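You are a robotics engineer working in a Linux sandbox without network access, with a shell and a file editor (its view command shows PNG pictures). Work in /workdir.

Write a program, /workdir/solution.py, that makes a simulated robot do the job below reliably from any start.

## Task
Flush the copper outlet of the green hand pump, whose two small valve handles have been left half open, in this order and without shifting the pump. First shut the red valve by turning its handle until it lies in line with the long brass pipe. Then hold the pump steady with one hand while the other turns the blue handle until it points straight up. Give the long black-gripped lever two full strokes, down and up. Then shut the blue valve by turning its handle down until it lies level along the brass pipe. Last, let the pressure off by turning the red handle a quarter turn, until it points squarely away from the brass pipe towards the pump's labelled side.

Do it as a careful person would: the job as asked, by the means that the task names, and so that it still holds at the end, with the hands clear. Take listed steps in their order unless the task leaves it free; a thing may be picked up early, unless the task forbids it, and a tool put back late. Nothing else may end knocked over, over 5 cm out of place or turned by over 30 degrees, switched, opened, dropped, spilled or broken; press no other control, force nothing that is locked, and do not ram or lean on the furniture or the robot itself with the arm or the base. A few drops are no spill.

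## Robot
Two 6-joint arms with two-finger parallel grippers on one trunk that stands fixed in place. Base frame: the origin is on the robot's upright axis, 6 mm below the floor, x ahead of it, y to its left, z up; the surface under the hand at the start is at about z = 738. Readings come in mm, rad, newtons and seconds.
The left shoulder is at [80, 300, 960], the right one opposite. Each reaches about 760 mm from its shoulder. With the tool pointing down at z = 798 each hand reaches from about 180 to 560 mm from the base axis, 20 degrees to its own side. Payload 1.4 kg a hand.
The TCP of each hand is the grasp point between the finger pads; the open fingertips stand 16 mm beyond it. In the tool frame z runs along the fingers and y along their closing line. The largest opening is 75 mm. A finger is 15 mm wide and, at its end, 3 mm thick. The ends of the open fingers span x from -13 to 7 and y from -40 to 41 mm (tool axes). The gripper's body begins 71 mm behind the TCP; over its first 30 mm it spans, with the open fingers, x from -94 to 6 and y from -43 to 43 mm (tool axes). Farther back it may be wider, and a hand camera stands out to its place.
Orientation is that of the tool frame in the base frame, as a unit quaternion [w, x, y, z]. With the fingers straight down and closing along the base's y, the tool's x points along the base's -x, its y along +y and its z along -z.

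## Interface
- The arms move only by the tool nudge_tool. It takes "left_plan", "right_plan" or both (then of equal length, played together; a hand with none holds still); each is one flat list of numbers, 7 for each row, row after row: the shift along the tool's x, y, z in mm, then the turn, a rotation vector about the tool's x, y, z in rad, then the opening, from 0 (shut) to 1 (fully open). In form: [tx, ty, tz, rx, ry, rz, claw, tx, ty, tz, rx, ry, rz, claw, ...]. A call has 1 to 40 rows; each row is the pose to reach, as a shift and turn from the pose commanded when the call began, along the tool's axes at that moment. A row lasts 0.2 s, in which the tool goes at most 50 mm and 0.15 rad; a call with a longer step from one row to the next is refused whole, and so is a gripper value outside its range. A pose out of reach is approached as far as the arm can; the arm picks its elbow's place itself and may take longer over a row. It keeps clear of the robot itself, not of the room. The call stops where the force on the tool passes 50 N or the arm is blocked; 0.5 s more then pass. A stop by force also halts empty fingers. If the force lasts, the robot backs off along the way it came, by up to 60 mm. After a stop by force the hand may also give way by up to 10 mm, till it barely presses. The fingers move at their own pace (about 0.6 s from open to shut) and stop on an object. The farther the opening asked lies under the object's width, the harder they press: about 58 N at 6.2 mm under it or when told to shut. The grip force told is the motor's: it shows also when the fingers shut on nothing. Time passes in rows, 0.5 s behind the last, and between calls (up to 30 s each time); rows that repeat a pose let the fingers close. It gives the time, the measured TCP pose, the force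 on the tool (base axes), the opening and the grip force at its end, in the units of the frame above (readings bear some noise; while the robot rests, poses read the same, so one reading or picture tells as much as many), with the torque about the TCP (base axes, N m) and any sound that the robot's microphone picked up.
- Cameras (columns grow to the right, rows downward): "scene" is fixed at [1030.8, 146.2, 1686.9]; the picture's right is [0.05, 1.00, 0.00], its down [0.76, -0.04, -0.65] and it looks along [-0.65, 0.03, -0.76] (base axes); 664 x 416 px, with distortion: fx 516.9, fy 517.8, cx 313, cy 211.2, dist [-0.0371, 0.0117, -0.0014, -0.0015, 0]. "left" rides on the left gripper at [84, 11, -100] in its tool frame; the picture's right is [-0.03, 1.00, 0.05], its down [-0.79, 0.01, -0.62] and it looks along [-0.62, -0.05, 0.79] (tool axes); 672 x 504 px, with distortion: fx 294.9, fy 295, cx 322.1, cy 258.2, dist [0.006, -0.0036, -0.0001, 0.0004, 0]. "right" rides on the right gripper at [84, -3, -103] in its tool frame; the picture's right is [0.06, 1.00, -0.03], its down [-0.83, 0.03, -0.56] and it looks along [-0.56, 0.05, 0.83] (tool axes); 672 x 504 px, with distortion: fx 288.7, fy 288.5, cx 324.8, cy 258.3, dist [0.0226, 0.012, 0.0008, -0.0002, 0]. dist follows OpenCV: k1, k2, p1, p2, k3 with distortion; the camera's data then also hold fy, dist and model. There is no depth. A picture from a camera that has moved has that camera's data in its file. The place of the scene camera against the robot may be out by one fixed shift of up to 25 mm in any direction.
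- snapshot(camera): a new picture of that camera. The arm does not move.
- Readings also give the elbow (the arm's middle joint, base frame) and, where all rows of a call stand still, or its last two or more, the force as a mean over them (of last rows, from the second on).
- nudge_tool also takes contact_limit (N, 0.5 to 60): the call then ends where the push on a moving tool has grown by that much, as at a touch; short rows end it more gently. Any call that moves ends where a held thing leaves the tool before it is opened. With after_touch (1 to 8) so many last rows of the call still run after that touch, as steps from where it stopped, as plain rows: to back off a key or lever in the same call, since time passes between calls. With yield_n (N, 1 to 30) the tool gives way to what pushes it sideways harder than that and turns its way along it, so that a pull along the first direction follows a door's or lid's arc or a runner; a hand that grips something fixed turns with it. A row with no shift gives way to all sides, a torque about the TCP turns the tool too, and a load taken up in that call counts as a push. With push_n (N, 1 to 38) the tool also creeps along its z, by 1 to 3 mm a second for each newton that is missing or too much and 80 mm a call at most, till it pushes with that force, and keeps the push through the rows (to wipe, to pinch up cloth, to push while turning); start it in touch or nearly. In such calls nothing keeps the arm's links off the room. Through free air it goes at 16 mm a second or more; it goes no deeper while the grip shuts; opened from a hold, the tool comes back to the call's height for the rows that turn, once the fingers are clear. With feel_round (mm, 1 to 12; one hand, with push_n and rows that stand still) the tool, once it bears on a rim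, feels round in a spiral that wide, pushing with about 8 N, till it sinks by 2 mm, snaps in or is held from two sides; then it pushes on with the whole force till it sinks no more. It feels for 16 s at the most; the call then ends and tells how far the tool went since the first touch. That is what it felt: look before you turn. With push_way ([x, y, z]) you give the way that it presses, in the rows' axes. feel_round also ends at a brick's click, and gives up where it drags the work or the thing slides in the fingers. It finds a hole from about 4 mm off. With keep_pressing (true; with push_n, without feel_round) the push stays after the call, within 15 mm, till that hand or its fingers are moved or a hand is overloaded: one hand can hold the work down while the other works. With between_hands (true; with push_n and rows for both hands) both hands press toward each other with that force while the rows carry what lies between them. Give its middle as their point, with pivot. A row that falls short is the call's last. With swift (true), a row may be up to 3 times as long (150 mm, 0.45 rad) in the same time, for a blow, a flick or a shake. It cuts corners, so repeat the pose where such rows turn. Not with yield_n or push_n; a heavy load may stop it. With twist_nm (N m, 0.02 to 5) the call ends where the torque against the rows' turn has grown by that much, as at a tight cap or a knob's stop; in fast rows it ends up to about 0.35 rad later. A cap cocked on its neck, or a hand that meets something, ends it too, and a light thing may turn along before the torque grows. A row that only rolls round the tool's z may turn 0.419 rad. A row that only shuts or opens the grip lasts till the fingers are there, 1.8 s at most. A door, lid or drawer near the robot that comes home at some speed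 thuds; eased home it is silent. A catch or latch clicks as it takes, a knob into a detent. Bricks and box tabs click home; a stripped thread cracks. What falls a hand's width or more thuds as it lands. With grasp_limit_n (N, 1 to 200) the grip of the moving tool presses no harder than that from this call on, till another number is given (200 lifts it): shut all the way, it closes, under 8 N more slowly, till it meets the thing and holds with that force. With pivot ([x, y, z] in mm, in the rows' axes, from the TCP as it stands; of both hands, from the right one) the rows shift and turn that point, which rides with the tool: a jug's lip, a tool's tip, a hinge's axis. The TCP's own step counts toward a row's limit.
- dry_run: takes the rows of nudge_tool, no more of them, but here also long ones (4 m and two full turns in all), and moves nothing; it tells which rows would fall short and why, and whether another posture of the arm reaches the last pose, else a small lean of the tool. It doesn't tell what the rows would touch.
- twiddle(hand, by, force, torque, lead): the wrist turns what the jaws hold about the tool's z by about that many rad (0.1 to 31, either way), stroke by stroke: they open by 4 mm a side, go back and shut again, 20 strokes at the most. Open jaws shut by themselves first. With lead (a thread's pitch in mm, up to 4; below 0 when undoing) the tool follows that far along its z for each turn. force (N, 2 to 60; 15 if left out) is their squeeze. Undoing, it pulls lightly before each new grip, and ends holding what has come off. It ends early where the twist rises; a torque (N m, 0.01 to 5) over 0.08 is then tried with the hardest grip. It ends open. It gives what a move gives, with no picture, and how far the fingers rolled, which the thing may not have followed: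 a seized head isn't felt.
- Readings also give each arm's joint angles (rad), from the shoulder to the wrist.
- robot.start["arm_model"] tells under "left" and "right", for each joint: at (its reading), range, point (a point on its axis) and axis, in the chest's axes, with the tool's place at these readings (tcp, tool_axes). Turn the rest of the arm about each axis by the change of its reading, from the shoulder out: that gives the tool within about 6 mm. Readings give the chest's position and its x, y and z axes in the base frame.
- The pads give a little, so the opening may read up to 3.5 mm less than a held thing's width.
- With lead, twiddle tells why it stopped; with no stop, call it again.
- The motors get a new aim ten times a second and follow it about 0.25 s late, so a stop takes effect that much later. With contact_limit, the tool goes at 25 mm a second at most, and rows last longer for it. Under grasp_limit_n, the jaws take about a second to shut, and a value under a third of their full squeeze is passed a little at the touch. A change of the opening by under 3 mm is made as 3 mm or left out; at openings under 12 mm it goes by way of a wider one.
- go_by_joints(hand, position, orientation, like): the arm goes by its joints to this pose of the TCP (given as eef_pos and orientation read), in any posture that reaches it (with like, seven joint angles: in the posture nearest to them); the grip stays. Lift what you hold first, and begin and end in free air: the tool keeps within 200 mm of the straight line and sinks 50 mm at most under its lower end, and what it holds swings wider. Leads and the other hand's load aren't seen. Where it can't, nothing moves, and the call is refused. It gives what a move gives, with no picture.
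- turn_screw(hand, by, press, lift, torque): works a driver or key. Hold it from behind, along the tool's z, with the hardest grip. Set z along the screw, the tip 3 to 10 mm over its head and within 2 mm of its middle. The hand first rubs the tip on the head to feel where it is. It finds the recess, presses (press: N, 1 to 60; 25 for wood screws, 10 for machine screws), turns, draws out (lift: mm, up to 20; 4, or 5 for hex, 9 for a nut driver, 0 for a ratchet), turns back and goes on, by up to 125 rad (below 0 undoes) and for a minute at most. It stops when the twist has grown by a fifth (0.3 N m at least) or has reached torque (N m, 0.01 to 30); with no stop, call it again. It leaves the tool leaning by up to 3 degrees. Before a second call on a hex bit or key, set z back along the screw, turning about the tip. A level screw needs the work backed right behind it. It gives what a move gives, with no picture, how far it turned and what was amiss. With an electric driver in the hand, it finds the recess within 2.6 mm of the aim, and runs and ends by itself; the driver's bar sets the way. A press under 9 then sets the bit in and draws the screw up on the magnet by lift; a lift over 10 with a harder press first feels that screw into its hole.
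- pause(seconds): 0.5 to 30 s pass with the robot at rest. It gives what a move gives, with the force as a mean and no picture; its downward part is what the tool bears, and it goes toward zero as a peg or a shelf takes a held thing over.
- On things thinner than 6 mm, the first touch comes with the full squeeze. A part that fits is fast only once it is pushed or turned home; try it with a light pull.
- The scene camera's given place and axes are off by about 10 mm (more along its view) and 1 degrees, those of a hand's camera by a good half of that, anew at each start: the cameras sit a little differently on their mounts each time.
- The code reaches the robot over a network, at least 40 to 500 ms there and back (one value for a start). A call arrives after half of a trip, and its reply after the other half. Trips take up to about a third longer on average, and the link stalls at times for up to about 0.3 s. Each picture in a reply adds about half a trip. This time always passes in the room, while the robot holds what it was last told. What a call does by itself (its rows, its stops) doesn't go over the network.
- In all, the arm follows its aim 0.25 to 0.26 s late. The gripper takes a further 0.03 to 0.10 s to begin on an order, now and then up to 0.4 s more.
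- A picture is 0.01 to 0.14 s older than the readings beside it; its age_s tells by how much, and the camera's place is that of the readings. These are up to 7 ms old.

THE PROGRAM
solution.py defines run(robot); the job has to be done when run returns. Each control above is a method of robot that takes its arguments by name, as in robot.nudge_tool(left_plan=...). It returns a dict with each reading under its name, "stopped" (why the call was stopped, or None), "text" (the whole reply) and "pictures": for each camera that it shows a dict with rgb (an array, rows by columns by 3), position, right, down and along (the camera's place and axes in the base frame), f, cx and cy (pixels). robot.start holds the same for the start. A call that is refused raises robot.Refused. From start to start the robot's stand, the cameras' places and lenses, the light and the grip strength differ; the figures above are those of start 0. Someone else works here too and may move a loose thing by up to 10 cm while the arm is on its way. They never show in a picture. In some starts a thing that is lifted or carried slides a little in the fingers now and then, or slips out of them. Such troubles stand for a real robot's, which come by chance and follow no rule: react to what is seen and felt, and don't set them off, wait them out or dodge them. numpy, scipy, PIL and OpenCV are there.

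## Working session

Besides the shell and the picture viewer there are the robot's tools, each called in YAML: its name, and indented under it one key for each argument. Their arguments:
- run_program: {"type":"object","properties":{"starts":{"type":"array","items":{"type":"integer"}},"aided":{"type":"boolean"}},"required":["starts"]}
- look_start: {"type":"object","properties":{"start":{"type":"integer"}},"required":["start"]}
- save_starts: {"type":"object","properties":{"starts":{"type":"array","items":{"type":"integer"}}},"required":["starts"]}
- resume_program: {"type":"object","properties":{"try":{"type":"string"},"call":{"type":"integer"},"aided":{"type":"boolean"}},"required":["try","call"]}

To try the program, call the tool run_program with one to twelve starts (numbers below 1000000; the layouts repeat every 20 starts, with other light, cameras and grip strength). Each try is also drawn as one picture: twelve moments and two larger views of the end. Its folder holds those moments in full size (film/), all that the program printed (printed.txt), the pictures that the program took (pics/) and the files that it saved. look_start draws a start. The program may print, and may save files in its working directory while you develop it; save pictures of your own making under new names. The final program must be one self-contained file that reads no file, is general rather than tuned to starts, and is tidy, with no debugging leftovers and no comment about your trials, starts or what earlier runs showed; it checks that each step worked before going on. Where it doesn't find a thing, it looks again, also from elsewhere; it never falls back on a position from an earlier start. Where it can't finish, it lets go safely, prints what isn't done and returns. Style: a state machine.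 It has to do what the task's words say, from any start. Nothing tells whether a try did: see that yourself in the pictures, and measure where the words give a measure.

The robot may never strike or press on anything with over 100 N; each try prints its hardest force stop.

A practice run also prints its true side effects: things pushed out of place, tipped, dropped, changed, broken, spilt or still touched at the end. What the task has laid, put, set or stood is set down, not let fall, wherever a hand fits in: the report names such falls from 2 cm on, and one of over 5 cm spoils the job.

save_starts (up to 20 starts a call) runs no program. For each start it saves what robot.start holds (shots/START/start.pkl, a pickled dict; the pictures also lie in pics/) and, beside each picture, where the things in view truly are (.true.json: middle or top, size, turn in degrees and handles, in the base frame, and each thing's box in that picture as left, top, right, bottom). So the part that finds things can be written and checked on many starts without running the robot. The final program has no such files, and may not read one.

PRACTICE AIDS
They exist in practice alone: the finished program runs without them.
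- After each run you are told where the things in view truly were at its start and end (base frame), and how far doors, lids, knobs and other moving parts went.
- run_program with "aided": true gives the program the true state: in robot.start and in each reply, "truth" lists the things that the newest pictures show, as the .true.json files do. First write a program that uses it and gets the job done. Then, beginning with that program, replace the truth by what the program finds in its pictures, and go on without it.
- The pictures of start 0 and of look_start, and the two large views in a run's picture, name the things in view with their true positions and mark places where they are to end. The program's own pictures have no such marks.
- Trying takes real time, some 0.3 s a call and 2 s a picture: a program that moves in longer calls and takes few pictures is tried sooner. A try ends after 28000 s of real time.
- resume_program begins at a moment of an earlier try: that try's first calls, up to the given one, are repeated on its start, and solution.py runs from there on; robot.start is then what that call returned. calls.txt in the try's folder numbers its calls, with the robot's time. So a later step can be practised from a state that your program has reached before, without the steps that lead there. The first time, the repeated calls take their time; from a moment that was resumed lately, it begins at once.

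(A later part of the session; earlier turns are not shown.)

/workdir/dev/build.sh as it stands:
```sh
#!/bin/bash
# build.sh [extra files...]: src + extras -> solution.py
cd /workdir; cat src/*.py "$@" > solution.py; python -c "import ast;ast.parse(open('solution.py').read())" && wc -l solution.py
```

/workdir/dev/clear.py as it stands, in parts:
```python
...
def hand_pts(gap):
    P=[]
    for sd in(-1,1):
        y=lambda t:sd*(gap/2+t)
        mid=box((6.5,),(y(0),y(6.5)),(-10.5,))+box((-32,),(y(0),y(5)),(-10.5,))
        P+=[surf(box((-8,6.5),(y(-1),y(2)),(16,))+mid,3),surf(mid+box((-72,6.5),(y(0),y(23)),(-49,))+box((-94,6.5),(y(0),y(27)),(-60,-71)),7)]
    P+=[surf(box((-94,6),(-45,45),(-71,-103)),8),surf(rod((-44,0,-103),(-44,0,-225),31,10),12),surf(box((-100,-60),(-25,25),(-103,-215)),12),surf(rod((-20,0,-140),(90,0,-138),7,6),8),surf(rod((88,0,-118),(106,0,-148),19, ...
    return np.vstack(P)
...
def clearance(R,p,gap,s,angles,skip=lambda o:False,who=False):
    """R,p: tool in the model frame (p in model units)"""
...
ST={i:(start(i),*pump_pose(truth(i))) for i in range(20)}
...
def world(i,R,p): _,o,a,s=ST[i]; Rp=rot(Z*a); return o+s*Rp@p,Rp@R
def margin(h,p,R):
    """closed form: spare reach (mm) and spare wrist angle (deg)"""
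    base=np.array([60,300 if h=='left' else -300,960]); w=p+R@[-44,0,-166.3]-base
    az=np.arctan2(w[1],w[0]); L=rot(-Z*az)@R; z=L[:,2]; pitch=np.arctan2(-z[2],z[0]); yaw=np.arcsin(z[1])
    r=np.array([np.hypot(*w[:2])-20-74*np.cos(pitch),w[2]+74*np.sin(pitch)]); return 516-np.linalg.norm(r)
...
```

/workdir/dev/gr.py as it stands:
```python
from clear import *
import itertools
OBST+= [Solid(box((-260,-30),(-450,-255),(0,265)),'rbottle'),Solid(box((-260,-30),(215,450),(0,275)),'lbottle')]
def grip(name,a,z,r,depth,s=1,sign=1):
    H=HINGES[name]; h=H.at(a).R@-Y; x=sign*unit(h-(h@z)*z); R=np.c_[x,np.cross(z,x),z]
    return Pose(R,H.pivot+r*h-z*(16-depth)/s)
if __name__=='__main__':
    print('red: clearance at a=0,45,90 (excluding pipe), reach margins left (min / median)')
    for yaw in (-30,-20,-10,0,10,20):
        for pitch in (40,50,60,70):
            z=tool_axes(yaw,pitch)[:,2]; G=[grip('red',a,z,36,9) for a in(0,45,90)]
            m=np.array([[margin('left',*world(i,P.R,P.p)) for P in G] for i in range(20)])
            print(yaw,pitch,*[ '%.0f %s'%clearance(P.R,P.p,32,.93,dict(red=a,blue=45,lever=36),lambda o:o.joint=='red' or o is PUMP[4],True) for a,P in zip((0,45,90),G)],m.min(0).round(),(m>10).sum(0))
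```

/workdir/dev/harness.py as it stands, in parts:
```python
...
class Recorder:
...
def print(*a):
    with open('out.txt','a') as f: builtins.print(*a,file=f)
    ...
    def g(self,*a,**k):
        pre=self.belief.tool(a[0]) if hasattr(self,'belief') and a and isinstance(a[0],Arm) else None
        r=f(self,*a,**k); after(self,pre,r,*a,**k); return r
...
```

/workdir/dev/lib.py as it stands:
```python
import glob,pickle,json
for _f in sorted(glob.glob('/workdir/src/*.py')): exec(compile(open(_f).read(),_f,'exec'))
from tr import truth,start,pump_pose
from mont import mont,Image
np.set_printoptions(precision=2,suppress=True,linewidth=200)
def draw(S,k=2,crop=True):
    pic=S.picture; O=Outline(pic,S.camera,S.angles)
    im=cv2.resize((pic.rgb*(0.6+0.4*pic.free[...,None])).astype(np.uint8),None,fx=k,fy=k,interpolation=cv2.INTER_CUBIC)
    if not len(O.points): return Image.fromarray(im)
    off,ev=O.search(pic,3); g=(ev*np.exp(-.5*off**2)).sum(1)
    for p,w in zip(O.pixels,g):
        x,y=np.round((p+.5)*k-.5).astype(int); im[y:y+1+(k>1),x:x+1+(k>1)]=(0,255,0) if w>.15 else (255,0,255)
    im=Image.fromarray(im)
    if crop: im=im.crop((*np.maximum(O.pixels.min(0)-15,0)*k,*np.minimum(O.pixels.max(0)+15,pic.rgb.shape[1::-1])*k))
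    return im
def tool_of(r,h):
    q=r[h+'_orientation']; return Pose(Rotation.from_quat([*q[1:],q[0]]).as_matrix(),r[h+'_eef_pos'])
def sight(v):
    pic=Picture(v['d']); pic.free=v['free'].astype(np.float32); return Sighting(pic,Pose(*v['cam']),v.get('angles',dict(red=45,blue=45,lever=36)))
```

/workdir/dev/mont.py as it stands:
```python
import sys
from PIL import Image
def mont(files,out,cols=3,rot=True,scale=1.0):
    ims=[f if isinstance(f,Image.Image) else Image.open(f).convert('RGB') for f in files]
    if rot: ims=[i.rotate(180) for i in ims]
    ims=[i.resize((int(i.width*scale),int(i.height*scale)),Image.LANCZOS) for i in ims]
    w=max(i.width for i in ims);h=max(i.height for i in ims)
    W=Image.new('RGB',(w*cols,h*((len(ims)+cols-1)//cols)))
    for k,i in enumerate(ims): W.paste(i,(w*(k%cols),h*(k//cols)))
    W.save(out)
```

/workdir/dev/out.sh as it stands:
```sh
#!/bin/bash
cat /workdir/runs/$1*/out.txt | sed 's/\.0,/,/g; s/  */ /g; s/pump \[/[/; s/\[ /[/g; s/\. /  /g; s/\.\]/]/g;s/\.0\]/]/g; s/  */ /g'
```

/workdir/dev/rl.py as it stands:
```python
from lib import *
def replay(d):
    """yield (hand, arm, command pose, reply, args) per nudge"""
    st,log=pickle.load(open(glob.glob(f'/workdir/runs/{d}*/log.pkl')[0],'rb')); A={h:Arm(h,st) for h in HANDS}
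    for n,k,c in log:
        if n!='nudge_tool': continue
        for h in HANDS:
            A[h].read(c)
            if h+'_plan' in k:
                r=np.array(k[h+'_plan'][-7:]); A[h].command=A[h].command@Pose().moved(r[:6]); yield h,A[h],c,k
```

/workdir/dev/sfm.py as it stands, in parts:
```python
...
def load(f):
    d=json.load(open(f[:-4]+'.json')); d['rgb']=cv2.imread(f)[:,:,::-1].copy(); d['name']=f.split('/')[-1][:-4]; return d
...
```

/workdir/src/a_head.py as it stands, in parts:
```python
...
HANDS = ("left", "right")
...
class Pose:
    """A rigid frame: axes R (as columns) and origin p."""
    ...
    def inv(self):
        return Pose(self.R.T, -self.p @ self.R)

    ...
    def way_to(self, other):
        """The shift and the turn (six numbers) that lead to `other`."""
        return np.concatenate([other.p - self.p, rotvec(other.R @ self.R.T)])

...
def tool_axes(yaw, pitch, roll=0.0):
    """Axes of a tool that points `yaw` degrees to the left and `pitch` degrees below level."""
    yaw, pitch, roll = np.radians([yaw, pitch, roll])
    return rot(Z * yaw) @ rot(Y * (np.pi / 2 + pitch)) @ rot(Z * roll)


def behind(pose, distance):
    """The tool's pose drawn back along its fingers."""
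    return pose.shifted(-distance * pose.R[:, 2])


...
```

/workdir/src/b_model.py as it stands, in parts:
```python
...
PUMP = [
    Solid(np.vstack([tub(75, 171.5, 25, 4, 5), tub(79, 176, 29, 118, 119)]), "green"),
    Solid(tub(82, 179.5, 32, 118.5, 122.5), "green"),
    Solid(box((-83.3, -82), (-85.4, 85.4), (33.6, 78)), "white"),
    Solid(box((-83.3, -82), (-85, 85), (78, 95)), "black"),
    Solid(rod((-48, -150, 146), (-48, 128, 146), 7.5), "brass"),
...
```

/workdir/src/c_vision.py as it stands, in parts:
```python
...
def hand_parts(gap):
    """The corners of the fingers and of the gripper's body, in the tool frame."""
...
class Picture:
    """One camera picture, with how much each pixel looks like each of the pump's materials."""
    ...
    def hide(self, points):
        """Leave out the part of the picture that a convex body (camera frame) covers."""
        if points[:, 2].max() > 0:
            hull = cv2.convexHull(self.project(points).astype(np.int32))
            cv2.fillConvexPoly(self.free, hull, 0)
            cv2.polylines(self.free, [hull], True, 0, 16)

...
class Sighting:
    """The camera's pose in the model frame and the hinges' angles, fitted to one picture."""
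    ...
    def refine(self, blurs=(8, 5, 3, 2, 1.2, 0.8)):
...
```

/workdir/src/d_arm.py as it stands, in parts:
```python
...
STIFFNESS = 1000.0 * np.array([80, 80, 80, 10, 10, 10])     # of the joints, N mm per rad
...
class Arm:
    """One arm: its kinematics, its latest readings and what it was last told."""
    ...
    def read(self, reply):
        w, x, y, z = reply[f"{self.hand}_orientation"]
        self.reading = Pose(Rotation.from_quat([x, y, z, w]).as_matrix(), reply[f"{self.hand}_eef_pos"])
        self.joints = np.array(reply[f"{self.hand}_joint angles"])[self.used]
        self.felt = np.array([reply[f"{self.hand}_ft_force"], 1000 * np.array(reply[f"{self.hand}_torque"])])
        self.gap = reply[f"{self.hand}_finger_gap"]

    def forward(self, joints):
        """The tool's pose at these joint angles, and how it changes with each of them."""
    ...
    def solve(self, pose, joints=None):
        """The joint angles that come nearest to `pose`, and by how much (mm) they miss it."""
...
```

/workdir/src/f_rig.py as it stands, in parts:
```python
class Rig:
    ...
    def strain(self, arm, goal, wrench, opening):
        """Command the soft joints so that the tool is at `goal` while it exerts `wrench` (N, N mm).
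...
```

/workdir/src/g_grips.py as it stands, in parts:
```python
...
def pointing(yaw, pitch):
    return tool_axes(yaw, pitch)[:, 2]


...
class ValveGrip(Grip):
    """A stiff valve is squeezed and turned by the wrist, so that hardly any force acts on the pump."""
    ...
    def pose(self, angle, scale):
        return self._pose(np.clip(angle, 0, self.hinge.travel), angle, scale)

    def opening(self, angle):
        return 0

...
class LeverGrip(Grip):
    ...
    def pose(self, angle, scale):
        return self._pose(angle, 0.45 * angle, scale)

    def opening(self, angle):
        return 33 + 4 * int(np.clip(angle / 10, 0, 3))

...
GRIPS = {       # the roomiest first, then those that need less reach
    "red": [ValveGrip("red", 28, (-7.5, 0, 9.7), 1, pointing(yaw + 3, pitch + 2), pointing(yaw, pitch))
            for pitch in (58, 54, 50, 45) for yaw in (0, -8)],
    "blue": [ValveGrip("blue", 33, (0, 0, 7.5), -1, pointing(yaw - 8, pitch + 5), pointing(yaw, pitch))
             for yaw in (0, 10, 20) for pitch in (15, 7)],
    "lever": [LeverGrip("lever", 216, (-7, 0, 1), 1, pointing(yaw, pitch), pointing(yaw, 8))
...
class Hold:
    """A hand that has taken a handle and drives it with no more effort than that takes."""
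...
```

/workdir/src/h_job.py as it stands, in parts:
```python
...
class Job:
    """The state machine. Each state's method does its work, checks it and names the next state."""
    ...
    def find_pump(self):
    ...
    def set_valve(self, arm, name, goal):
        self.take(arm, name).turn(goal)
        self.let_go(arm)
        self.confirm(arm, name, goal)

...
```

```bash
cd /workdir; cd dev && cat > c5.py <<'E'
from gr import *
from scipy.spatial import cKDTree
s=.93
LP=np.vstack([g.pose(a,s)(hand_pts(20)) for g in (GRIPS['red'][0],GRIPS['red'][1],GRIPS['red'][6]) for a in (-8,0,15,30,45,60,75,90,98)]+[behind(g.pose(a,s),d)(hand_pts(75)) for g in GRIPS['red'][:1] for a in(0,45) for d in(40,80)])
tree=cKDTree(LP)
def ev(P,gap,skip):
    c=[clearance(P.R,P.p/s,gap,s,dict(red=45,blue=b,lever=36),lambda o:skip(o) or 'bottle' in o.material,True) for b in(0,45)]
    cb=min(clearance(P.R,behind(P,d).p/s,g,s,dict(red=45,blue=0,lever=36),lambda o:'bottle' not in o.material) for d,g in((0,gap),(60,75)))
    m=np.array([margin('right',*world(i,P.R,P.p/s)) for i in range(20)])
    return min(c),round(cb),round(tree.query(P(hand_pts(gap)))[0].min()),round(m.min())
if __name__=='__main__':
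  for z in (215,235):
    for yaw in (10,20,30,40,50):
        print(z,yaw,end=': ')
        for pitch in (0,15,30,45):
            R=tool_axes(yaw,pitch); P=behind(Pose(R,s*np.array([-48,-110,z])),5)
            c,cb,ch,m=ev(P,36,lambda o:o.material=='copper'); print(f'p{pitch} [{c[0]:.0f}{c[1][:2]} bot{cb} hand{ch} reach{m}]',end=' ')
        print()
E
OMP_NUM_THREADS=1 python c5.py
```

```text
215 10: p0 [-1bl bot48 hand0 reach58] p15 [-1bl bot48 hand0 reach36] p30 [4bl bot50 hand0 reach-7] p45 [6br bot54 hand1 reach-61] 
215 20: p0 [-2bl bot23 hand1 reach70] p15 [0bl bot29 hand0 reach46] p30 [5bl bot33 hand1 reach3] p45 [6br bot42 hand1 reach-54] 
215 30: p0 [-1bl bot-7 hand0 reach74] p15 [0bl bot2 hand0 reach51] p30 [5bl bot0 hand0 reach6] p45 [6br bot14 hand0 reach-51] 
215 40: p0 [1bl bot-24 hand1 reach72] p15 [2bl bot-30 hand1 reach49] p30 [7bl bot-29 hand0 reach5] p45 [6br bot3 hand0 reach-53] 
215 50: p0 [5bl bot-42 hand2 reach63] p15 [8bl bot-56 hand1 reach40] p30 [7br bot-48 hand1 reach-3] p45 [6br bot-17 hand1 reach-58] 
235 10: p0 [6bl bot48 hand0 reach58] p15 [12bl bot48 hand0 reach33] p30 [16bl bot50 hand1 reach-11] p45 [17bl bot64 hand0 reach-67] 
235 20: p0 [6bl bot23 hand0 reach69] p15 [11bl bot29 hand0 reach44] p30 [15bl bot34 hand0 reach-2] p45 [18bl bot49 hand0 reach-60] 
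235 30: p0 [6bl bot-2 hand1 reach74] p15 [12bl bot2 hand1 reach48] p30 [14bl bot0 hand0 reach2] p45 [19bl bot26 hand1 reach-57] 
235 40: p0 [6bl bot-17 hand1 reach72] p15 [12bl bot-30 hand1 reach46] p30 [16bl bot-24 hand1 reach0] p45 [22bl bot3 hand1 reach-58] 
235 50: p0 [10bl bot-42 hand0 reach63] p15 [13bl bot-56 hand1 reach38] p30 [18bl bot-32 hand1 reach-7] p45 [24br bot-10 hand1 reach-64] 
```

```bash
cd /workdir/dev && cat > c6.py <<'E'
from rl import *
import sys
D=[]
for h,A,c,k in replay(sys.argv[1]):
    if h!='left': continue
    q=A.joints.copy(); cq,m=A.solve(A.command,q); tau=-A.felt.ravel()@A.forward(q)[1]
    D.append((np.degrees(cq-q),np.degrees(tau/STIFFNESS),np.degrees(q)))
    if len(sys.argv)>2 and int(sys.argv[2])<=len(D)<int(sys.argv[3]): print(np.degrees(cq)[1:4],D[-1][0][1:4],D[-1][1][1:4],A.command.way_to(A.forward(q+tau/STIFFNESS)[0])*[1,1,1,57,57,57])
D=np.array(D)
print([ (np.polyfit(D[:,0,j],D[:,1,j],1).round(2).tolist(),np.corrcoef(D[:,0,j],D[:,1,j])[0,1].round(2).item(),(D[:,0,j]-D[:,1,j]).std().round(2).item()) for j in range(6)])
E
export OMP_NUM_THREADS=1; python c6.py 010_start1 5 24; python c6.py 010_start0; python c6.py 010_start2
```

```text
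[46.77 38.26 64.63] [ 0.19  1.07 -1.09] [-0.25 -0.98 -9.67] [ 30.23 -19.51  38.16  -5.89  -9.75   1.02]
[47.89 38.32 63.45] [ 0.16  0.91 -1.06] [-0.34 -0.77 -6.72] [25.16 -5.13 28.36 -2.97 -7.44  1.76]
[49.   38.37 62.15] [ 0.59  0.27 -0.48] [ 0.36  0.15 -0.28] [ 4.39 10.26  2.31  1.39 -0.81  1.48]
[50.21 37.74 61.97] [ 0.3   0.27 -0.31] [ -1.69  -2.53 -18.63] [ 56.52 -34.68  89.77 -12.26 -20.25   1.61]
[50.6  37.67 61.57] [ 0.41  0.2  -0.65] [ -0.63  -1.34 -11.31] [ 39.37 -15.44  46.58  -6.35 -12.01   2.24]
[50.89 37.55 61.11] [ 0.01  1.06 -1.  ] [ -0.88  -1.47 -11.58] [ 39.86 -17.97  51.96  -7.1  -12.46   1.71]
[50.89 37.56 61.1 ] [ 0.18 -0.43  0.49] [0.98 1.1  6.79] [-26.04  14.61 -27.28   4.18   7.68  -0.43]
[50.56 37.6  61.65] [-0.26 -0.21  0.74] [ 0.32  1.07 10.06] [-36.73  19.3  -28.25   5.22  10.1   -1.07]
[50.59 37.65 61.65] [-0.23 -0.17  0.75] [-0.89 -0.79 -3.78] [ 15.22 -10.05  21.04  -3.37  -4.92  -0.03]
[50.64 37.7  61.66] [-0.46  0.28  0.35] [ 0.6   1.3  11.33] [-45.12  17.02 -33.96   5.4   12.29  -2.42]
[50.72 37.74 61.66] [-0.9   1.13 -0.45] [ -1.84  -2.22 -14.16] [ 45.18 -28.3   70.31  -9.9  -15.63   0.48]
[50.82 37.79 61.66] [-0.8   0.89 -0.22] [-0.16  0.    1.28] [-6.01 -4.51 -3.99 -0.2   1.59 -1.31]
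[50.96 37.8  61.67] [-0.67  0.67 -0.15] [-1.41 -1.52 -8.77] [ 33.9   -8.83  44.76  -4.89 -10.61   1.29]
[51.1  37.79 61.7 ] [-0.92  1.17 -0.59] [-0.16  0.12  2.52] [-6.78  7.32 -7.79  1.8   2.49 -0.35]
[51.28 37.74 61.73] [-0.8   1.01 -0.49] [ 1.53  2.2  16.12] [-66.82  26.88 -56.09   9.12  18.66  -3.09]
[51.49 37.68 61.77] [-0.82  1.07 -0.46] [ 1.16  1.83 14.09] [-57.74  20.78 -49.64   7.72  16.14  -3.11]
[51.66 37.64 61.79] [ 0.38 -1.38  1.4 ] [ 1.34  2.1  15.31] [-60.9   26.15 -55.16   8.53  16.86  -2.36]
[50.94 39.17 61.01] [-0.34  0.09  0.62] [-0.27  0.29  4.44] [-14.25   6.07 -11.35   2.26   3.95  -1.6 ]
[50.49 40.12 60.53] [-0.73  0.7   0.31] [0.5  1.12 9.2 ] [-33.88  12.48 -33.77   4.74  10.02  -2.39]
[([1.04, 0.06], 0.91, 0.28), ([0.48, 0.02], 0.54, 0.92), ([0.44, 0.04], 0.26, 1.21), ([0.88, -0.81], 0.2, 7.72), ([1.02, -0.03], 0.65, 0.91), ([0.9, 0.06], 0.92, 1.17)]
[([0.97, -0.01], 0.92, 0.29), ([0.55, 0.06], 0.68, 0.65), ([1.08, 0.2], 0.67, 0.67), ([0.69, -0.2], 0.29, 4.25), ([1.43, 0.03], 0.58, 1.2), ([0.93, 0.09], 0.97, 0.75)]
[([0.74, 0.04], 0.74, 0.33), ([0.72, -0.14], 0.78, 0.71), ([1.18, -0.02], 0.68, 0.78), ([0.75, -0.87], 0.33, 5.01), ([1.23, 0.25], 0.54, 1.33), ([0.95, 0.16], 0.76, 0.83)]
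```

```bash
cd /workdir/dev && cat > c7.py <<'E'
from gr import *
A=Arm('left',ST[0][0])
def stiff(i,g,a,A=A):
    s=ST[i][3]; P=g.pose(a,s); p,R=world(i,P.R,P.p/s); q,m=A.solve(Pose(R,p),np.radians([0,30,70,30,90,0])*1+np.r_[A.rest[0],0,0,0,0,0])
    if m>1: return 99
    J=A.forward(q)[1][:3]; return 1/np.linalg.eigvalsh(J/STIFFNESS@J.T)[0]
if __name__=='__main__':
  for pitch in (58,54,50,45,40,35):
    for yaw in (0,-8):
        g=ValveGrip('red',28,(-7.5,0,9.7),1,pointing(yaw+3,pitch+2),pointing(yaw,pitch))
        c=[clearance(g.pose(a,.93).R,g.pose(a,.93).p/.93,gap,.93,dict(red=a,blue=45,lever=36),lambda o:o.joint=='red',True) for a,gap in ((0,15),(0,36),(45,36),(90,28))]
        print(pitch,yaw,' '.join('%.0f%s'%(d,w[:2]) for d,w in c),'| K0',*['%.0f'%stiff(i,g,0) for i in range(20)],'| K90',*['%.0f'%stiff(i,g,90) for i in range(20)])
E
OMP_NUM_THREADS=1 python c7.py
```

```text
58 0 7br 8br 11br 12br | K0 1 0 1 1 0 0 1 1 0 1 0 0 0 1 0 1 0 0 0 1 | K90 0 0 0 0 0 0 0 0 0 0 0 0 0 0 0 1 0 0 0 0
58 -8 7br 8br 11br 12br | K0 1 0 1 1 0 0 1 1 0 1 0 0 0 1 0 1 0 0 0 1 | K90 1 0 0 0 0 0 0 0 0 0 0 0 0 0 0 1 0 0 0 0
54 0 6br 6br 11br 11br | K0 1 0 1 1 0 0 1 1 1 1 0 0 0 1 0 1 0 0 1 1 | K90 1 0 1 1 0 0 0 0 0 0 0 0 0 0 0 1 0 0 0 1
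54 -8 6br 7br 11br 11br | K0 1 0 1 1 0 0 1 1 1 1 0 0 0 1 0 1 0 0 1 1 | K90 1 0 1 1 0 0 0 0 0 0 0 0 0 0 0 1 0 0 0 1
50 0 6br 5br 11br 11br | K0 1 0 1 1 1 1 1 1 1 1 0 0 0 1 1 1 1 0 1 1 | K90 1 0 1 1 0 0 1 1 0 1 0 0 0 1 0 1 0 0 1 1
50 -8 6br 5br 11br 11br | K0 1 1 1 1 1 1 1 1 1 1 1 0 1 1 1 1 1 1 1 1 | K90 1 0 1 1 0 0 1 1 0 1 0 0 0 1 0 1 0 0 1 1
45 0 5br 3br 11br 11br | K0 1 1 1 1 1 1 1 1 1 1 1 1 1 1 1 1 1 1 1 1 | K90 1 0 1 1 0 0 1 1 1 1 0 0 0 1 1 1 0 0 1 1
45 -8 6br 4br 11br 11br | K0 1 1 1 1 1 1 1 1 1 1 1 1 1 1 1 1 1 1 1 1 | K90 1 0 1 1 1 1 1 1 1 1 1 0 1 1 1 1 1 0 1 1
40 0 5br 2br 11br 11br | K0 1 1 1 1 1 1 1 1 1 1 1 1 1 1 1 1 1 1 1 1 | K90 1 1 1 1 1 1 1 1 1 1 1 1 1 1 1 1 1 1 1 1
40 -8 5br 2br 11br 11br | K0 1 1 1 1 1 1 1 1 1 1 1 1 1 1 1 2 1 1 1 1 | K90 1 1 1 1 1 1 1 1 1 1 1 1 1 1 1 1 1 1 1 1
35 0 4br 0br 11br 10br | K0 1 1 1 1 1 1 1 1 1 2 1 1 1 1 1 2 1 1 1 2 | K90 1 1 1 1 1 1 1 1 1 1 1 1 1 1 1 1 1 1 1 1
35 -8 5br 1br 11br 10br | K0 2 1 2 2 1 1 1 1 1 2 1 1 1 1 1 2 1 1 1 2 | K90 1 1 1 1 1 1 1 1 1 1 1 1 1 1 1 2 1 1 1 1
```

```bash
cd /workdir && cat > dev/ed.py <<'E'
def sub(f,a,b):
    s=open(f).read(); assert s.count(a)==1,(f,a,s.count(a)); open(f,'w').write(s.replace(a,b))
def between(f,a,b,new):
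    s=open(f).read(); i=s.index(a); j=s.index(b,i) if b else len(s); open(f,'w').write(s[:i]+new+s[j:])
E
cat > dev/exp4.py <<'E'


PRESS=0
def drive(self, aim, effort):
    grip, wrench = self.grip, self.grip.wrench(aim, self.scale)
    self.press=min(getattr(self,'press',0)+5,PRESS)
    exerted = self.rig.strain(self.arm, grip.pose(aim, self.scale), effort * wrench+[0,0,-self.press,0,0,0], grip.opening(aim))
    return exerted @ wrench / (wrench @ wrench)
Hold.drive=drive
def run(robot):
    global PRESS
    job=Job(robot); job.find_pump(); PRESS=15
    job.set_valve(job.left,'red',0); ValveGrip.extra=700; job.set_valve(job.left,'red',90)
E
dev/build.sh dev/exp4.py dev/harness.py
```

```text
1138 solution.py
```

run_program:
  starts: [1]
  aided: true

```text
start 1: the program ran to its end; ended at 132 s after 80 calls; force stops 0; side effects: none; picture: runs/013_start1/film.png
truly, at the start (base frame, mm): red release valve middle [589.0, 53.0, 969.0], turned to 45.0 degrees (shut 0.0, open 90.0); green test pump middle [658.0, 31.0, 922.0], turned -89.0 degrees; blue stub valve middle [588.0, -108.0, 996.0], turned to 45.0 degrees (shut 0.0, open 90.0); pump lever middle [699.0, 27.0, 1128.0], turned to -0.0 degrees (shut 0.0, open 36.0); furniture polish can middle [482.0, -263.0, 894.0], turned -142.0 degrees; lid middle [482.0, -263.0, 989.0], turned -142.0 degrees; narrow waste elbow middle [449.0, -462.0, 815.0], turned -17.0 degrees; small clip jaw middle [666.0, 290.0, 832.0], turned to -5.0 degrees (shut -5.0, open 20.0); front right small clip lid middle [675.0, 290.0, 839.0], turned to -0.0 degrees (shut 0.0, open 150.0); wide waste elbow middle [549.0, -427.0, 818.0], turned -58.0 degrees; front left small clip lid middle [672.0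, 434.0, 839.0], turned to -0.0 degrees (shut 0.0, open 150.0); wide waste pipe middle [483.0, 596.0, 815.0], turned -89.0 degrees; back right small clip lid middle [715.0, 290.0, 839.0], turned to -0.0 degrees (shut 0.0, open 150.0); long plastic pipe middle [713.0, 363.0, 830.0], turned -89.0 degrees; back left small clip lid middle [712.0, 435.0, 839.0], turned to -0.0 degrees (shut 0.0, open 150.0); pipe clip board middle [740.0, 363.0, 816.0], turned -89.0 degrees
truly, at the end (base frame, mm): red release valve middle [581.0, 71.0, 969.0], turned to 90.0 degrees (shut 0.0, open 90.0); green test pump middle [658.0, 31.0, 922.0], turned -89.0 degrees; blue stub valve middle [588.0, -108.0, 996.0], turned to 44.9 degrees (shut 0.0, open 90.0); pump lever middle [699.0, 27.0, 1128.0], turned to -0.0 degrees (shut 0.0, open 36.0); pump gauge needle middle [595.0, 162.0, 1005.0], turned to 0.0 degrees (shut 0.0, open 270.0); brass blanking cap middle [609.0, -1.0, 973.0], turned -89.0 degrees; pump piston middle [697.0, 140.0, 1000.0], slid to 0.0 (shut 0.0, open 42.0); lid middle [482.0, -263.0, 989.0], turned -142.0 degrees; furniture polish can middle [482.0, -263.0, 894.0], turned -142.0 degrees; front right small clip lid middle [675.0, 290.0, 839.0], turned to -0.0 degrees (shut 0.0, open 150.0); small clip jaw middle [666.0, 290.0, 832.0], turned to -5.0 degrees (shut -5.0, open 20.0); back right small clip lid middle [715.0, 290.0, 839.0], turned to -0.0 degrees (shut 0.0, open 150.0); front right large clip lid middle [767.0, 291.0, 845.0], turned to -0.0 degrees (shut 0.0, open 150.0); large clip jaw middle [779.0, 292.0, 836.0], turned to -5.0 degrees (shut -5.0, open 20.0); large clip jaw middle [792.0, 292.0, 836.0], turned to -5.0 degrees (shut -5.0,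 open 20.0); back right large clip lid middle [804.0, 292.0, 845.0], turned to -0.0 degrees (shut 0.0, open 150.0)
truly, parts that move: red release valve turns from 0 (shut) to 90 (open) degrees: 45 at the start, -0 to 90 on the way, 90 at the end; blue stub valve turns from 0 (shut) to 90 (open) degrees: 45 at the start, 44.9 to 45 on the way, 44.9 at the end; pump lever turns from 0 (shut) to 36 (open) degrees: -0 at the start, -0 to -0 on the way, -0 at the end; small clip jaw turns from -5 (shut) to 20 (open) degrees: -5 at the start, -5 to -5 on the way, -5 at the end; front right small clip lid turns from 0 (shut) to 150 (open) degrees: -0 at the start, -0 to -0 on the way, -0 at the end; front left small clip lid turns from 0 (shut) to 150 (open) degrees: -0 at the start, -0 to -0 on the way, -0 at the end; back right small clip lid turns from 0 (shut) to 150 (open) degrees: -0 at the start, -0 to -0 on the way, -0 at the end; back left small clip lid turns from 0 (shut) to 150 (open) degrees: -0 at the start, -0 to -0 on the way, -0 at the end
```

```bash
cd /workdir && dev/out.sh 013 | grep -v look | sed 's/ b 45 l 36//; s/, 922//' | cut -c1-100 | tail -n +4
```

```text
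 creep#18 [-0.4 0.8 -0.4] [-8.8 3.8 -3.4] lag 4
 fingers 0 15.5 [-0.1 -2.3 0.7] 57.1 TRUE r 45 [658, 31] -89.0
take red 1
 > 37.2 42.9 u 0.00 [0.8 -1 1.6] 15.5 [-5 4 1] tq 0.71 r 44 [658, 31] -89.0
 > 35.9 40.5 u -0.29 [0.8 1.6 2.9] 15.5 [-8 5 6] tq 0.79 r 42 [658, 31] -89.0
 > 33.5 36.9 u -0.51 [1 3.2 3.7] 15.5 [-6 3 10] tq 0.75 r 39 [658, 31] -89.0
 > 29.9 32.6 u -0.69 [0.7 3.4 4.1] 15.5 [0 -0 14] tq 0.76 r 35 [658, 31] -89.0
 > 25.6 28.2 u -0.82 [0.8 3.7 4.2] 15.9 [-2 0 12] tq 0.75 r 31 [658, 31] -89.0
 > 21.2 23.2 u -0.95 [0.4 4.3 4.8] 15.9 [-8 2 10] tq 0.81 r 26 [658, 31] -89.0
 > 16.2 17.9 u -1.05 [-0.1 3.8 5.2] 15.9 [2 -4 15] tq 0.79 r 21 [658, 31] -89.0
 > 10.9 12.2 u -1.13 [-0 4.2 5.4] 15.9 [2 -3 14] tq 0.76 r 16 [658, 31] -89.0
 > 5.2 6.9 u -1.20 [-0.2 4.2 6.2] 15.9 [-3 -1 12] tq 0.78 r 10 [658, 31] -89.0
 > 0.0 1.1 u -1.28 [-0.6 4.4 7 ] 15.9 [-8 1 11] tq 0.77 r 4 [658, 31] -89.0
 > -2.4 -1.8 u -1.34 [-0.7 3.3 7.3] 15.9 [0 -2 12] tq 0.88 r 1 [658, 31] -89.0
 > -5.3 -3.0 u -1.37 [-0.8 3.1 8.1] 15.9 [-4 0 10] tq 0.99 r -0 [658, 31] -89.0
 > -6.5 -3.1 u -1.48 [-1 2.9 8 ] 15.9 [2 -4 14] tq 1.05 r -0 [658, 31] -89.0
 > -6.6 -3.0 u -1.66 [-1.2 2.7 8.2] 15.9 [1 -4 14] tq 1.00 r -0 [658, 31] -89.0
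 > -6.5 -3.0 u -1.83 [-1.2 2.9 8.3] 15.9 [-7 1 10] tq 0.82 r -0 [658, 31] -89.0
 > -6.5 -3.1 u -2.01 [-1.2 2.7 8.2] 15.9 [1 -6 15] tq 0.96 r -0 [658, 31] -89.0
turned red 0 True
 fingers 28 28.5 [-0.5 -0.8 0.9] 0.1 TRUE r -0 [658, 31] -89.0
 measure red 0.0 TRUE r 0 [658, 31] -89.0
 creep#50 [-0.8 0.9 -0.9] [-14.1 6 -3.6] lag 5
 fingers 0 15.5 [1.3 -1.4 0.3] 57.1 TRUE r 0 [658, 31] -89.0
take red 1
 > 6.7 1.3 u 0.00 [1.7 1.1 0.8] 15.5 [-7 3 1] tq -0.72 r 0 [658, 31] -89.0
 > 8.3 4.0 u 0.27 [3.1 3.1 1.3] 15.5 [2 -2 10] tq -0.77 r 2 [658, 31] -89.0
 > 11.0 7.6 u 0.48 [3.9 4.1 2.7] 15.5 [2 -2 15] tq -0.79 r 5 [658, 31] -89.0
 > 14.6 11.6 u 0.66 [4.2 3.7 2.9] 15.9 [-5 3 10] tq -0.77 r 8 [658, 31] -89.0
 > 18.6 16.1 u 0.81 [4.9 3.2 3 ] 15.9 [-4 1 11] tq -0.90 r 12 [658, 31] -89.0
 > 23.1 21.3 u 0.93 [5.4 2.3 2.9] 16.3 [1 0 15] tq -0.80 r 17 [658, 31] -89.0
 > 28.3 27.0 u 1.02 [6.1 1.6 3.1] 16.3 [-5 4 10] tq -0.78 r 22 [658, 31] -89.0
 > 34.0 33.2 u 1.08 [6.5 0.5 2.9] 16.3 [4 1 14] tq -0.74 r 28 [658, 31] -89.0
 > 40.2 39.8 u 1.13 [6.7 -0.3 2.9] 16.3 [4 0 14] tq -0.76 r 35 [658, 31] -89.0
 > 46.8 46.4 u 1.14 [6.6 -0.6 2.8] 16.3 [0 1 14] tq -0.79 r 43 [658, 31] -89.0
 > 53.4 53.3 u 1.17 [6.9 -1.3 2.9] 15.9 [-0 2 15] tq -0.80 r 50 [658, 31] -89.0
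 > 60.3 60.9 u 1.17 [7.3 -2 3.2] 15.5 [-7 5 10] tq -0.72 r 59 [658, 31] -89.0
 > 67.9 67.8 u 1.14 [6.7 -2.6 3.1] 15.5 [-3 4 11] tq -0.76 r 66 [658, 31] -89.0
 > 74.8 75.1 u 1.14 [5.7 -3.7 1.9] 15.5 [2 1 16] tq -0.84 r 73 [658, 31] -89.0
 > 82.1 82.9 u 1.13 [4.9 -4.9 0.7] 15.2 [-2 2 14] tq -0.76 r 81 [658, 31] -89.0
 > 89.9 91.0 u 1.09 [3.3 -5.2 -0.3] 14.4 [5 -2 16] tq -0.83 r 90 [658, 31] -89.0
 > 94.5 93.4 u 1.03 [2.9 -5.5 -0.2] 15.2 [-6 2 13] tq -1.25 r 90 [658, 31] -89.0
 > 96.9 95.9 u 1.09 [2.3 -6 -0.5] 15.9 [-1 1 14] tq -1.29 r 90 [658, 31] -89.0
 > 99.4 98.3 u 1.14 [1.8 -6.3 -0.5] 16.6 [-3 2 13] tq -1.34 r 90 [658, 31] -89.0
 > 101.8 100.4 u 1.20 [1.2 -6.4 -0.5] 17.4 [-3 2 13] tq -1.40 r 90 [658, 31] -89.0
 > 103.9 102.6 u 1.27 [0.5 -6.8 -0.6] 18.1 [-6 2 12] tq -1.49 r 90 [658, 31] -89.0
 > 106.1 104.6 u 1.33 [-0.1 -7.2 -0.6] 18.9 [-4 2 13] tq -1.61 r 90 [658, 31] -89.0
turned red 90 False
 fingers 28 28.1 [0.9 -1.5 -0.6] 0.1 TRUE r 90 [658, 31] -89.0
 measure red None TRUE r 90 [658, 31] -89.0
 measure red 90.0 TRUE r 90 [658, 31] -89.0
```

```bash
cd /workdir; cd dev && cat > c8.py <<'E'
from gr import *
AR={h:Arm(h,ST[0][0]) for h in HANDS}
def ik(h,i,P):
    A=AR[h]; s=ST[i][3]; p,R=world(i,P.R,P.p/s); q,m=A.solve(Pose(R,p),np.radians([0,30,70,30,90,0])); return np.degrees(q),margin(h,p,R)
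if __name__=='__main__':
  print([(i,*np.round(ST[i][1]).astype(int).tolist(),round(np.degrees(ST[i][2]))) for i in range(20)])
  for pitch in (62,52,42):
    for yaw in (15,3,-8,-20):
        g=ValveGrip('red',28,(-7.5,0,9.7),1,pointing(yaw,pitch),pointing(yaw,pitch))
        c=[clearance(g.pose(a,.93).R,g.pose(a,.93).p/.93,gap,.93,dict(red=a,blue=45,lever=36),lambda o:o.joint=='red' or o is PUMP[4],True) for a,gap in ((0,15),(0,36))]
        r=[ik('left',i,g.pose(0,ST[i][3])) for i in range(20)]
        print('red',pitch,yaw,' '.join('%.0f%s'%(d,w[:2]) for d,w in c),'| J6',*['%.0f'%q[5] if m>5 else '--' for q,m in r])
  for pitch in (35,20,5):
    for yaw in (-8,10):
        g=ValveGrip('blue',33,(0,0,7.5),-1,pointing(yaw,pitch),pointing(yaw,pitch))
        r=[ik('right',i,g.pose(0,ST[i][3])) for i in range(20)]
        print('blue',pitch,yaw,'| J6',*['%.0f'%-q[5] if m>5 else '--' for q,m in r])
E
OMP_NUM_THREADS=1 python c8.py
```

```text
[(0, 634, 200, 737, 6), (1, 658, 31, 793, 1), (2, 658, 123, 716, 3), (3, 669, 161, 714, 5), (4, 624, -2, 789, -3), (5, 639, 26, 791, -6), (6, 664, 106, 734, 2), (7, 654, 77, 729, -2), (8, 688, 52, 740, -5), (9, 687, 52, 696, -4), (10, 586, 83, 826, 5), (11, 636, 35, 813, -3), (12, 634, 20, 798, -4), (13, 669, 50, 719, -6), (14, 654, 163, 803, 3), (15, 611, 183, 708, 5), (16, 613, 60, 810, -3), (17, 639, 36, 803, -3), (18, 673, 45, 731, -6), (19, 684, 203, 714, 3)]
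red 62 15 10br 8br | J6 105 -- 110 108 -- -- 111 109 -- 107 118 -- -- 106 106 107 112 -- 106 100
red 62 3 10br 8br | J6 103 -- 108 106 114 107 109 107 -- 105 118 -- 111 104 103 105 109 111 104 98
red 62 -8 10br 8br | J6 101 -- 106 104 112 106 107 105 102 103 115 108 109 102 102 103 107 109 103 97
red 62 -20 3st 5st | J6 99 111 104 103 110 104 105 104 101 102 113 107 108 101 100 101 106 107 101 95
red 52 15 9br 8br | J6 106 117 110 109 117 110 111 109 106 107 118 113 114 106 106 108 112 113 106 101
red 52 3 10br 7br | J6 103 114 107 105 113 107 108 106 103 104 117 109 110 103 103 104 109 110 103 98
red 52 -8 9br 7br | J6 100 111 105 103 110 104 105 104 101 102 114 107 108 101 101 102 106 107 101 96
red 52 -20 1st 1st | J6 98 109 103 101 108 102 103 102 100 100 111 105 106 99 98 99 104 105 100 94
red 42 15 9br 8br | J6 105 116 110 108 116 109 110 109 105 106 118 112 113 106 105 107 112 112 106 100
red 42 3 8br 6br | J6 101 112 106 104 111 105 106 105 102 103 115 108 109 102 102 103 107 108 102 97
red 42 -8 7br 5br | J6 99 108 103 101 108 103 103 102 100 101 111 105 106 100 99 100 104 105 100 95
red 42 -20 1st 0st | J6 96 106 101 99 106 100 101 100 98 99 108 103 103 98 97 98 102 103 98 93
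blue 35 -8 | J6 -113 -103 -109 -109 -106 -112 -108 -111 -112 -111 -106 -109 -108 -114 -112 -114 -112 -108 -113 -114
blue 35 10 | J6 -107 -98 -104 -104 -101 -106 -103 -105 -106 -105 -100 -103 -103 -107 -106 -108 -105 -103 -107 -109
blue 20 -8 | J6 -106 -99 -103 -103 -101 -105 -102 -104 -105 -104 -101 -103 -103 -106 -105 -107 -105 -103 -106 -107
blue 20 10 | J6 -101 -95 -98 -99 -97 -100 -98 -99 -100 -100 -96 -98 -98 -101 -100 -101 -100 -98 -100 -101
blue 5 -8 | J6 -94 -92 -93 -93 -93 -94 -93 -94 -94 -94 -93 -94 -93 -94 -94 -95 -94 -93 -94 -95
blue 5 10 | J6 -93 -91 -92 -92 -92 -93 -92 -92 -93 -92 -92 -92 -92 -93 -93 -93 -92 -92 -93 -93
```

```bash
cd /workdir/dev && cat > c9.py <<'E'
from c8 import *
for pitch in (54,46,38,30):
    for yaw in (10,22,34,46):
        g=ValveGrip('red',28,(-7.5,0,9.7),1,pointing(yaw,pitch),pointing(yaw,pitch))
        c=[clearance(g.pose(a,.93).R,g.pose(a,.93).p/.93,gap,.93,dict(red=a,blue=45,lever=36),lambda o:o.joint=='red',True) for a,gap in ((-5,15),(0,30),(45,30),(90,28))]
        r=[ik('right',i,g.pose(0,ST[i][3])) for i in range(20)]; r2=[ik('right',i,g.pose(90,ST[i][3])) for i in range(20)]
        n=g.pose(0,1).R
        print(pitch,yaw,'tilt%.0f incl%.0f'%(np.degrees(np.arccos(abs(n[2,1]))),np.degrees(np.arcsin(n[1,2]))),' '.join('%.0f%s'%(d,w[:2]) for d,w in c),'|',*['%d:%.0f/%.0f'%(i,r[i][1],r2[i][1]) for i in (1,2,4,5,6,7,10,11,12,16,17)])
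E
OMP_NUM_THREADS=1 python c9.py
```

```text
54 10 tilt54 incl6 5br 4br 13br 11br | 1:-39/-43 2:-69/-69 4:-4/-8 5:-40/-42 6:-68/-68 7:-49/-49 10:-34/-38 11:-47/-51 12:-30/-33 16:-46/-49 17:-43/-46
54 22 tilt56 incl13 4br 3br 12br 11br | 1:-28/-32 2:-55/-56 4:9/6 5:-25/-26 6:-54/-55 7:-34/-34 10:-22/-25 11:-33/-36 12:-16/-18 16:-31/-33 17:-30/-32
54 34 tilt59 incl19 3br 3br 10br 10br | 1:-25/-28 2:-49/-51 4:14/12 5:-16/-17 6:-48/-50 7:-27/-28 10:-16/-19 11:-27/-28 12:-9/-11 16:-23/-24 17:-23/-25
54 46 tilt63 incl25 2br 3br 8br 10br | 1:-28/-32 2:-50/-53 4:13/10 5:-15/-17 6:-50/-53 7:-26/-29 10:-18/-20 11:-27/-29 12:-10/-12 16:-22/-23 17:-24/-26
46 10 tilt46 incl7 5br 2br 12br 11br | 1:-8/-10 2:-41/-38 4:26/24 5:-11/-11 6:-39/-37 7:-21/-19 10:-3/-6 11:-17/-19 12:1/-1 16:-16/-18 17:-13/-15
46 22 tilt48 incl15 3br 1br 12br 11br | 1:6/4 2:-24/-22 4:42/41 5:8/8 6:-22/-21 7:-3/-1 10:13/10 11:0/-1 12:18/17 16:2/2 17:4/3
46 34 tilt51 incl23 2br -0br 8br 11br | 1:11/8 2:-15/-16 4:50/48 5:19/19 6:-14/-16 7:7/7 10:20/18 11:9/8 12:26/25 16:13/12 17:12/11
46 46 tilt56 incl30 1br 0br 7br 10br | 1:7/2 2:-16/-20 4:49/46 5:21/19 6:-15/-20 7:8/5 10:18/15 11:9/7 12:26/23 16:15/13 17:12/10
38 10 tilt38 incl8 4br -0br 11br 11br | 1:22/23 2:-15/-9 4:56/56 5:18/20 6:-12/-7 7:5/11 10:28/27 11:13/13 12:30/31 16:13/13 17:16/17
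38 22 tilt40 incl17 3br -2br 12br 11br | 1:38/39 2:4/9 4:75/76 5:40/43 6:7/11 7:26/31 10:46/46 11:33/34 12:50/51 16:35/37 17:36/38
38 34 tilt43 incl26 2br -3br 8br 11br | 1:45/43 2:15/15 4:85/84 5:53/54 6:17/17 7:38/40 10:55/54 11:44/44 12:61/60 16:47/48 17:47/47
38 46 tilt48 incl35 0bl -2br 5br 8br | 1:42/36 2:15/10 4:84/80 5:56/53 6:17/12 7:40/36 10:54/50 11:45/42 12:61/58 16:50/48 17:47/44
30 10 tilt30 incl9 5br -2br 10br 10br | 1:49/54 2:7/19 4:83/88 5:44/50 6:11/21 7:28/39 10:57/59 11:41/44 12:57/62 16:40/44 17:44/48
30 22 tilt32 incl19 4br -4br 11br 10br | 1:68/72 2:29/38 4:105/110 5:69/76 6:32/41 7:51/61 10:78/81 11:63/68 12:80/85 16:65/71 17:66/71
30 34 tilt35 incl29 3br -5br 8br 11br | 1:77/76 2:41/44 4:116/117 5:84/87 6:44/46 7:65/69 10:89/89 11:76/78 12:92/94 16:80/82 17:79/80
30 46 tilt40 incl39 -1bl -5br 4br 2br | 1:74/67 2:43/37 4:117/112 5:88/85 6:45/39 7:69/64 10:88/84 11:79/75 12:94/90 16:84/82 17:81/77
```

```bash
cd /workdir/dev && cat > c9.py <<'E'
from c8 import *
for pitch in (60,52):
  for yaw in (0,-10,-20):
    for rad in (29,33):
        g=ValveGrip('red',rad,(-7.5,0,10),-1,pointing(yaw,pitch),pointing(yaw,pitch))
        c=[clearance(g.pose(a,.92).R,g.pose(a,.92).p/.92,gap,.92,dict(red=a,blue=45,lever=36),lambda o:o.joint=='red',True) for a,gap in ((-5,15),(0,15),(0,28),(20,15),(45,15),(45,36))]
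        r=[ik('left',i,g.pose(45,ST[i][3])) for i in range(20)]; r0=[ik('left',i,g.pose(0,ST[i][3])) for i in range(20)]
        print(pitch,yaw,rad,' '.join('%.0f(%s)'%(d,w.split()[1]) for d,w in c),'|',*(['%.0f'%-q[5] if m0>8 else '--' for (q,m),(_,m0) in zip(r,r0)] if rad==29 else []))
E
OMP_NUM_THREADS=1 python c9.py
```

```text
60 0 29 3(40.) 3(40.) 3(40.) 5(40.) 7(40.) 9(40.) | 111 -- 106 108 -- -- 106 107 -- -- 95 -- -- 111 111 108 104 -- -- 116
60 0 33 4(-30.) 4(-30.) 6(40.) 5(40.) 8(40.) 12(40.) |
60 -10 29 4(40.) 3(40.) 3(40.) 4(40.) 6(40.) 8(40.) | 112 -- 107 109 -- -- 106 108 -- -- 96 -- -- 111 111 109 105 -- 111 117
60 -10 33 6(-11.) 5(-30.) 6(-11.) 4(40.) 7(40.) 11(40.) |
60 -20 29 4(40.) 3(40.) 3(40.) 3(40.) 6(40.) 8(40.) | 113 -- 108 110 -- -- 108 109 -- 111 98 -- -- 112 113 111 106 -- 112 118
60 -20 33 5(-11.) 5(-11.) 5(-11.) 4(40.) 6(40.) 10(40.) |
52 0 29 3(40.) 3(40.) 3(40.) 4(40.) 7(40.) 9(40.) | 109 -- 104 106 99 105 104 106 109 108 93 102 101 109 109 106 102 102 109 114
52 0 33 4(-30.) 4(-30.) 5(-11.) 5(40.) 8(40.) 11(40.) |
52 -10 29 4(40.) 3(40.) 3(40.) 3(40.) 6(40.) 8(40.) | 110 99 105 107 100 106 105 106 110 109 95 103 102 109 109 107 103 103 109 115
52 -10 33 4(-11.) 5(-11.) 4(-11.) 4(40.) 7(40.) 10(40.) |
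52 -20 29 3(-11.) 4(40.) 3(-11.) 2(40.) 5(40.) 7(40.) | 111 100 106 108 101 107 106 107 111 110 96 104 103 110 111 109 105 104 110 116
52 -20 33 3(-11.) 4(-11.) 3(-11.) 4(40.) 6(40.) 10(40.) |
```

```bash
cd /workdir; cd dev && cat > v1.py <<'E'
from lib import *
def seen(run,n):
    st,log=pickle.load(open(glob.glob(f'/workdir/runs/{run}/log.pkl')[0],'rb')) if isinstance(run,str) else run
    _,k,c=log[n-1]; R,p,state,ang,mR,mp,gap=c['est']; h=k['camera']; pic=Picture(c['pictures'][h]); M=Pose(mR,mp)
    for q in hand_parts(gap): pic.hide(M.inv()(q))
    cam=Pose(R,p)@M; return Sighting(pic,Pose(cam.R,cam.p/state[4]),ang).refine()
def looks(run): return [(int(l.split()[0][5:]),l.split()[1],l.split()[2]) for l in open(f'/workdir/runs/{run}/out.txt') if l.startswith('look')]
def sheet(S,cols=3,k=1):
    W=Image.new('RGB',(int(448*k)*cols,int(336*k)*(-(-len(S)//cols))))
    for i,s in enumerate(S): W.paste(draw(s,2,False).rotate(180).resize((int(448*k),int(336*k)),Image.LANCZOS),(int(448*k)*(i%cols),int(336*k)*(i//cols)))
    W.save('/workdir/pics/z.png'); print([(round(float(s.match),2),round(s.support)) for s in S])
if __name__=='__main__':
    print(looks('010_start1'))
    sheet([seen('010_start1',87),seen('010_start1',89),seen('010_start2',79),seen('010_start2',81),seen('013_start1',looks('013_start1')[-2][0]),seen('010_start1',12)])
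E
OMP_NUM_THREADS=1 python v1.py
```

```text
[(3, 'left', '0.49'), (4, 'right', '0.54'), (6, 'left', '0.49'), (8, 'right', '0.51'), (10, 'left', '0.46'), (12, 'left', '0.43'), (39, 'left', '0.49'), (41, 'left', '0.53'), (43, 'left', '0.58'), (53, 'right', '0.58'), (55, 'right', '0.61'), (80, 'right', '0.51'), (84, 'right', '0.52'), (87, 'left', '0.53'), (89, 'left', 'NONE'), (158, 'left', '0.52'), (160, 'left', '0.57'), (169, 'right', '0.56'), (171, 'right', '0.55'), (209, 'right', '0.51'), (215, 'left', '0.47'), (217, 'left', '0.43'), (250, 'left', '0.45'), (252, 'left', '0.50')]
[(0.53, 172), (0.44, 111), (0.58, 141), (0.5, 100), (0.49, 520), (0.43, 339)]
```

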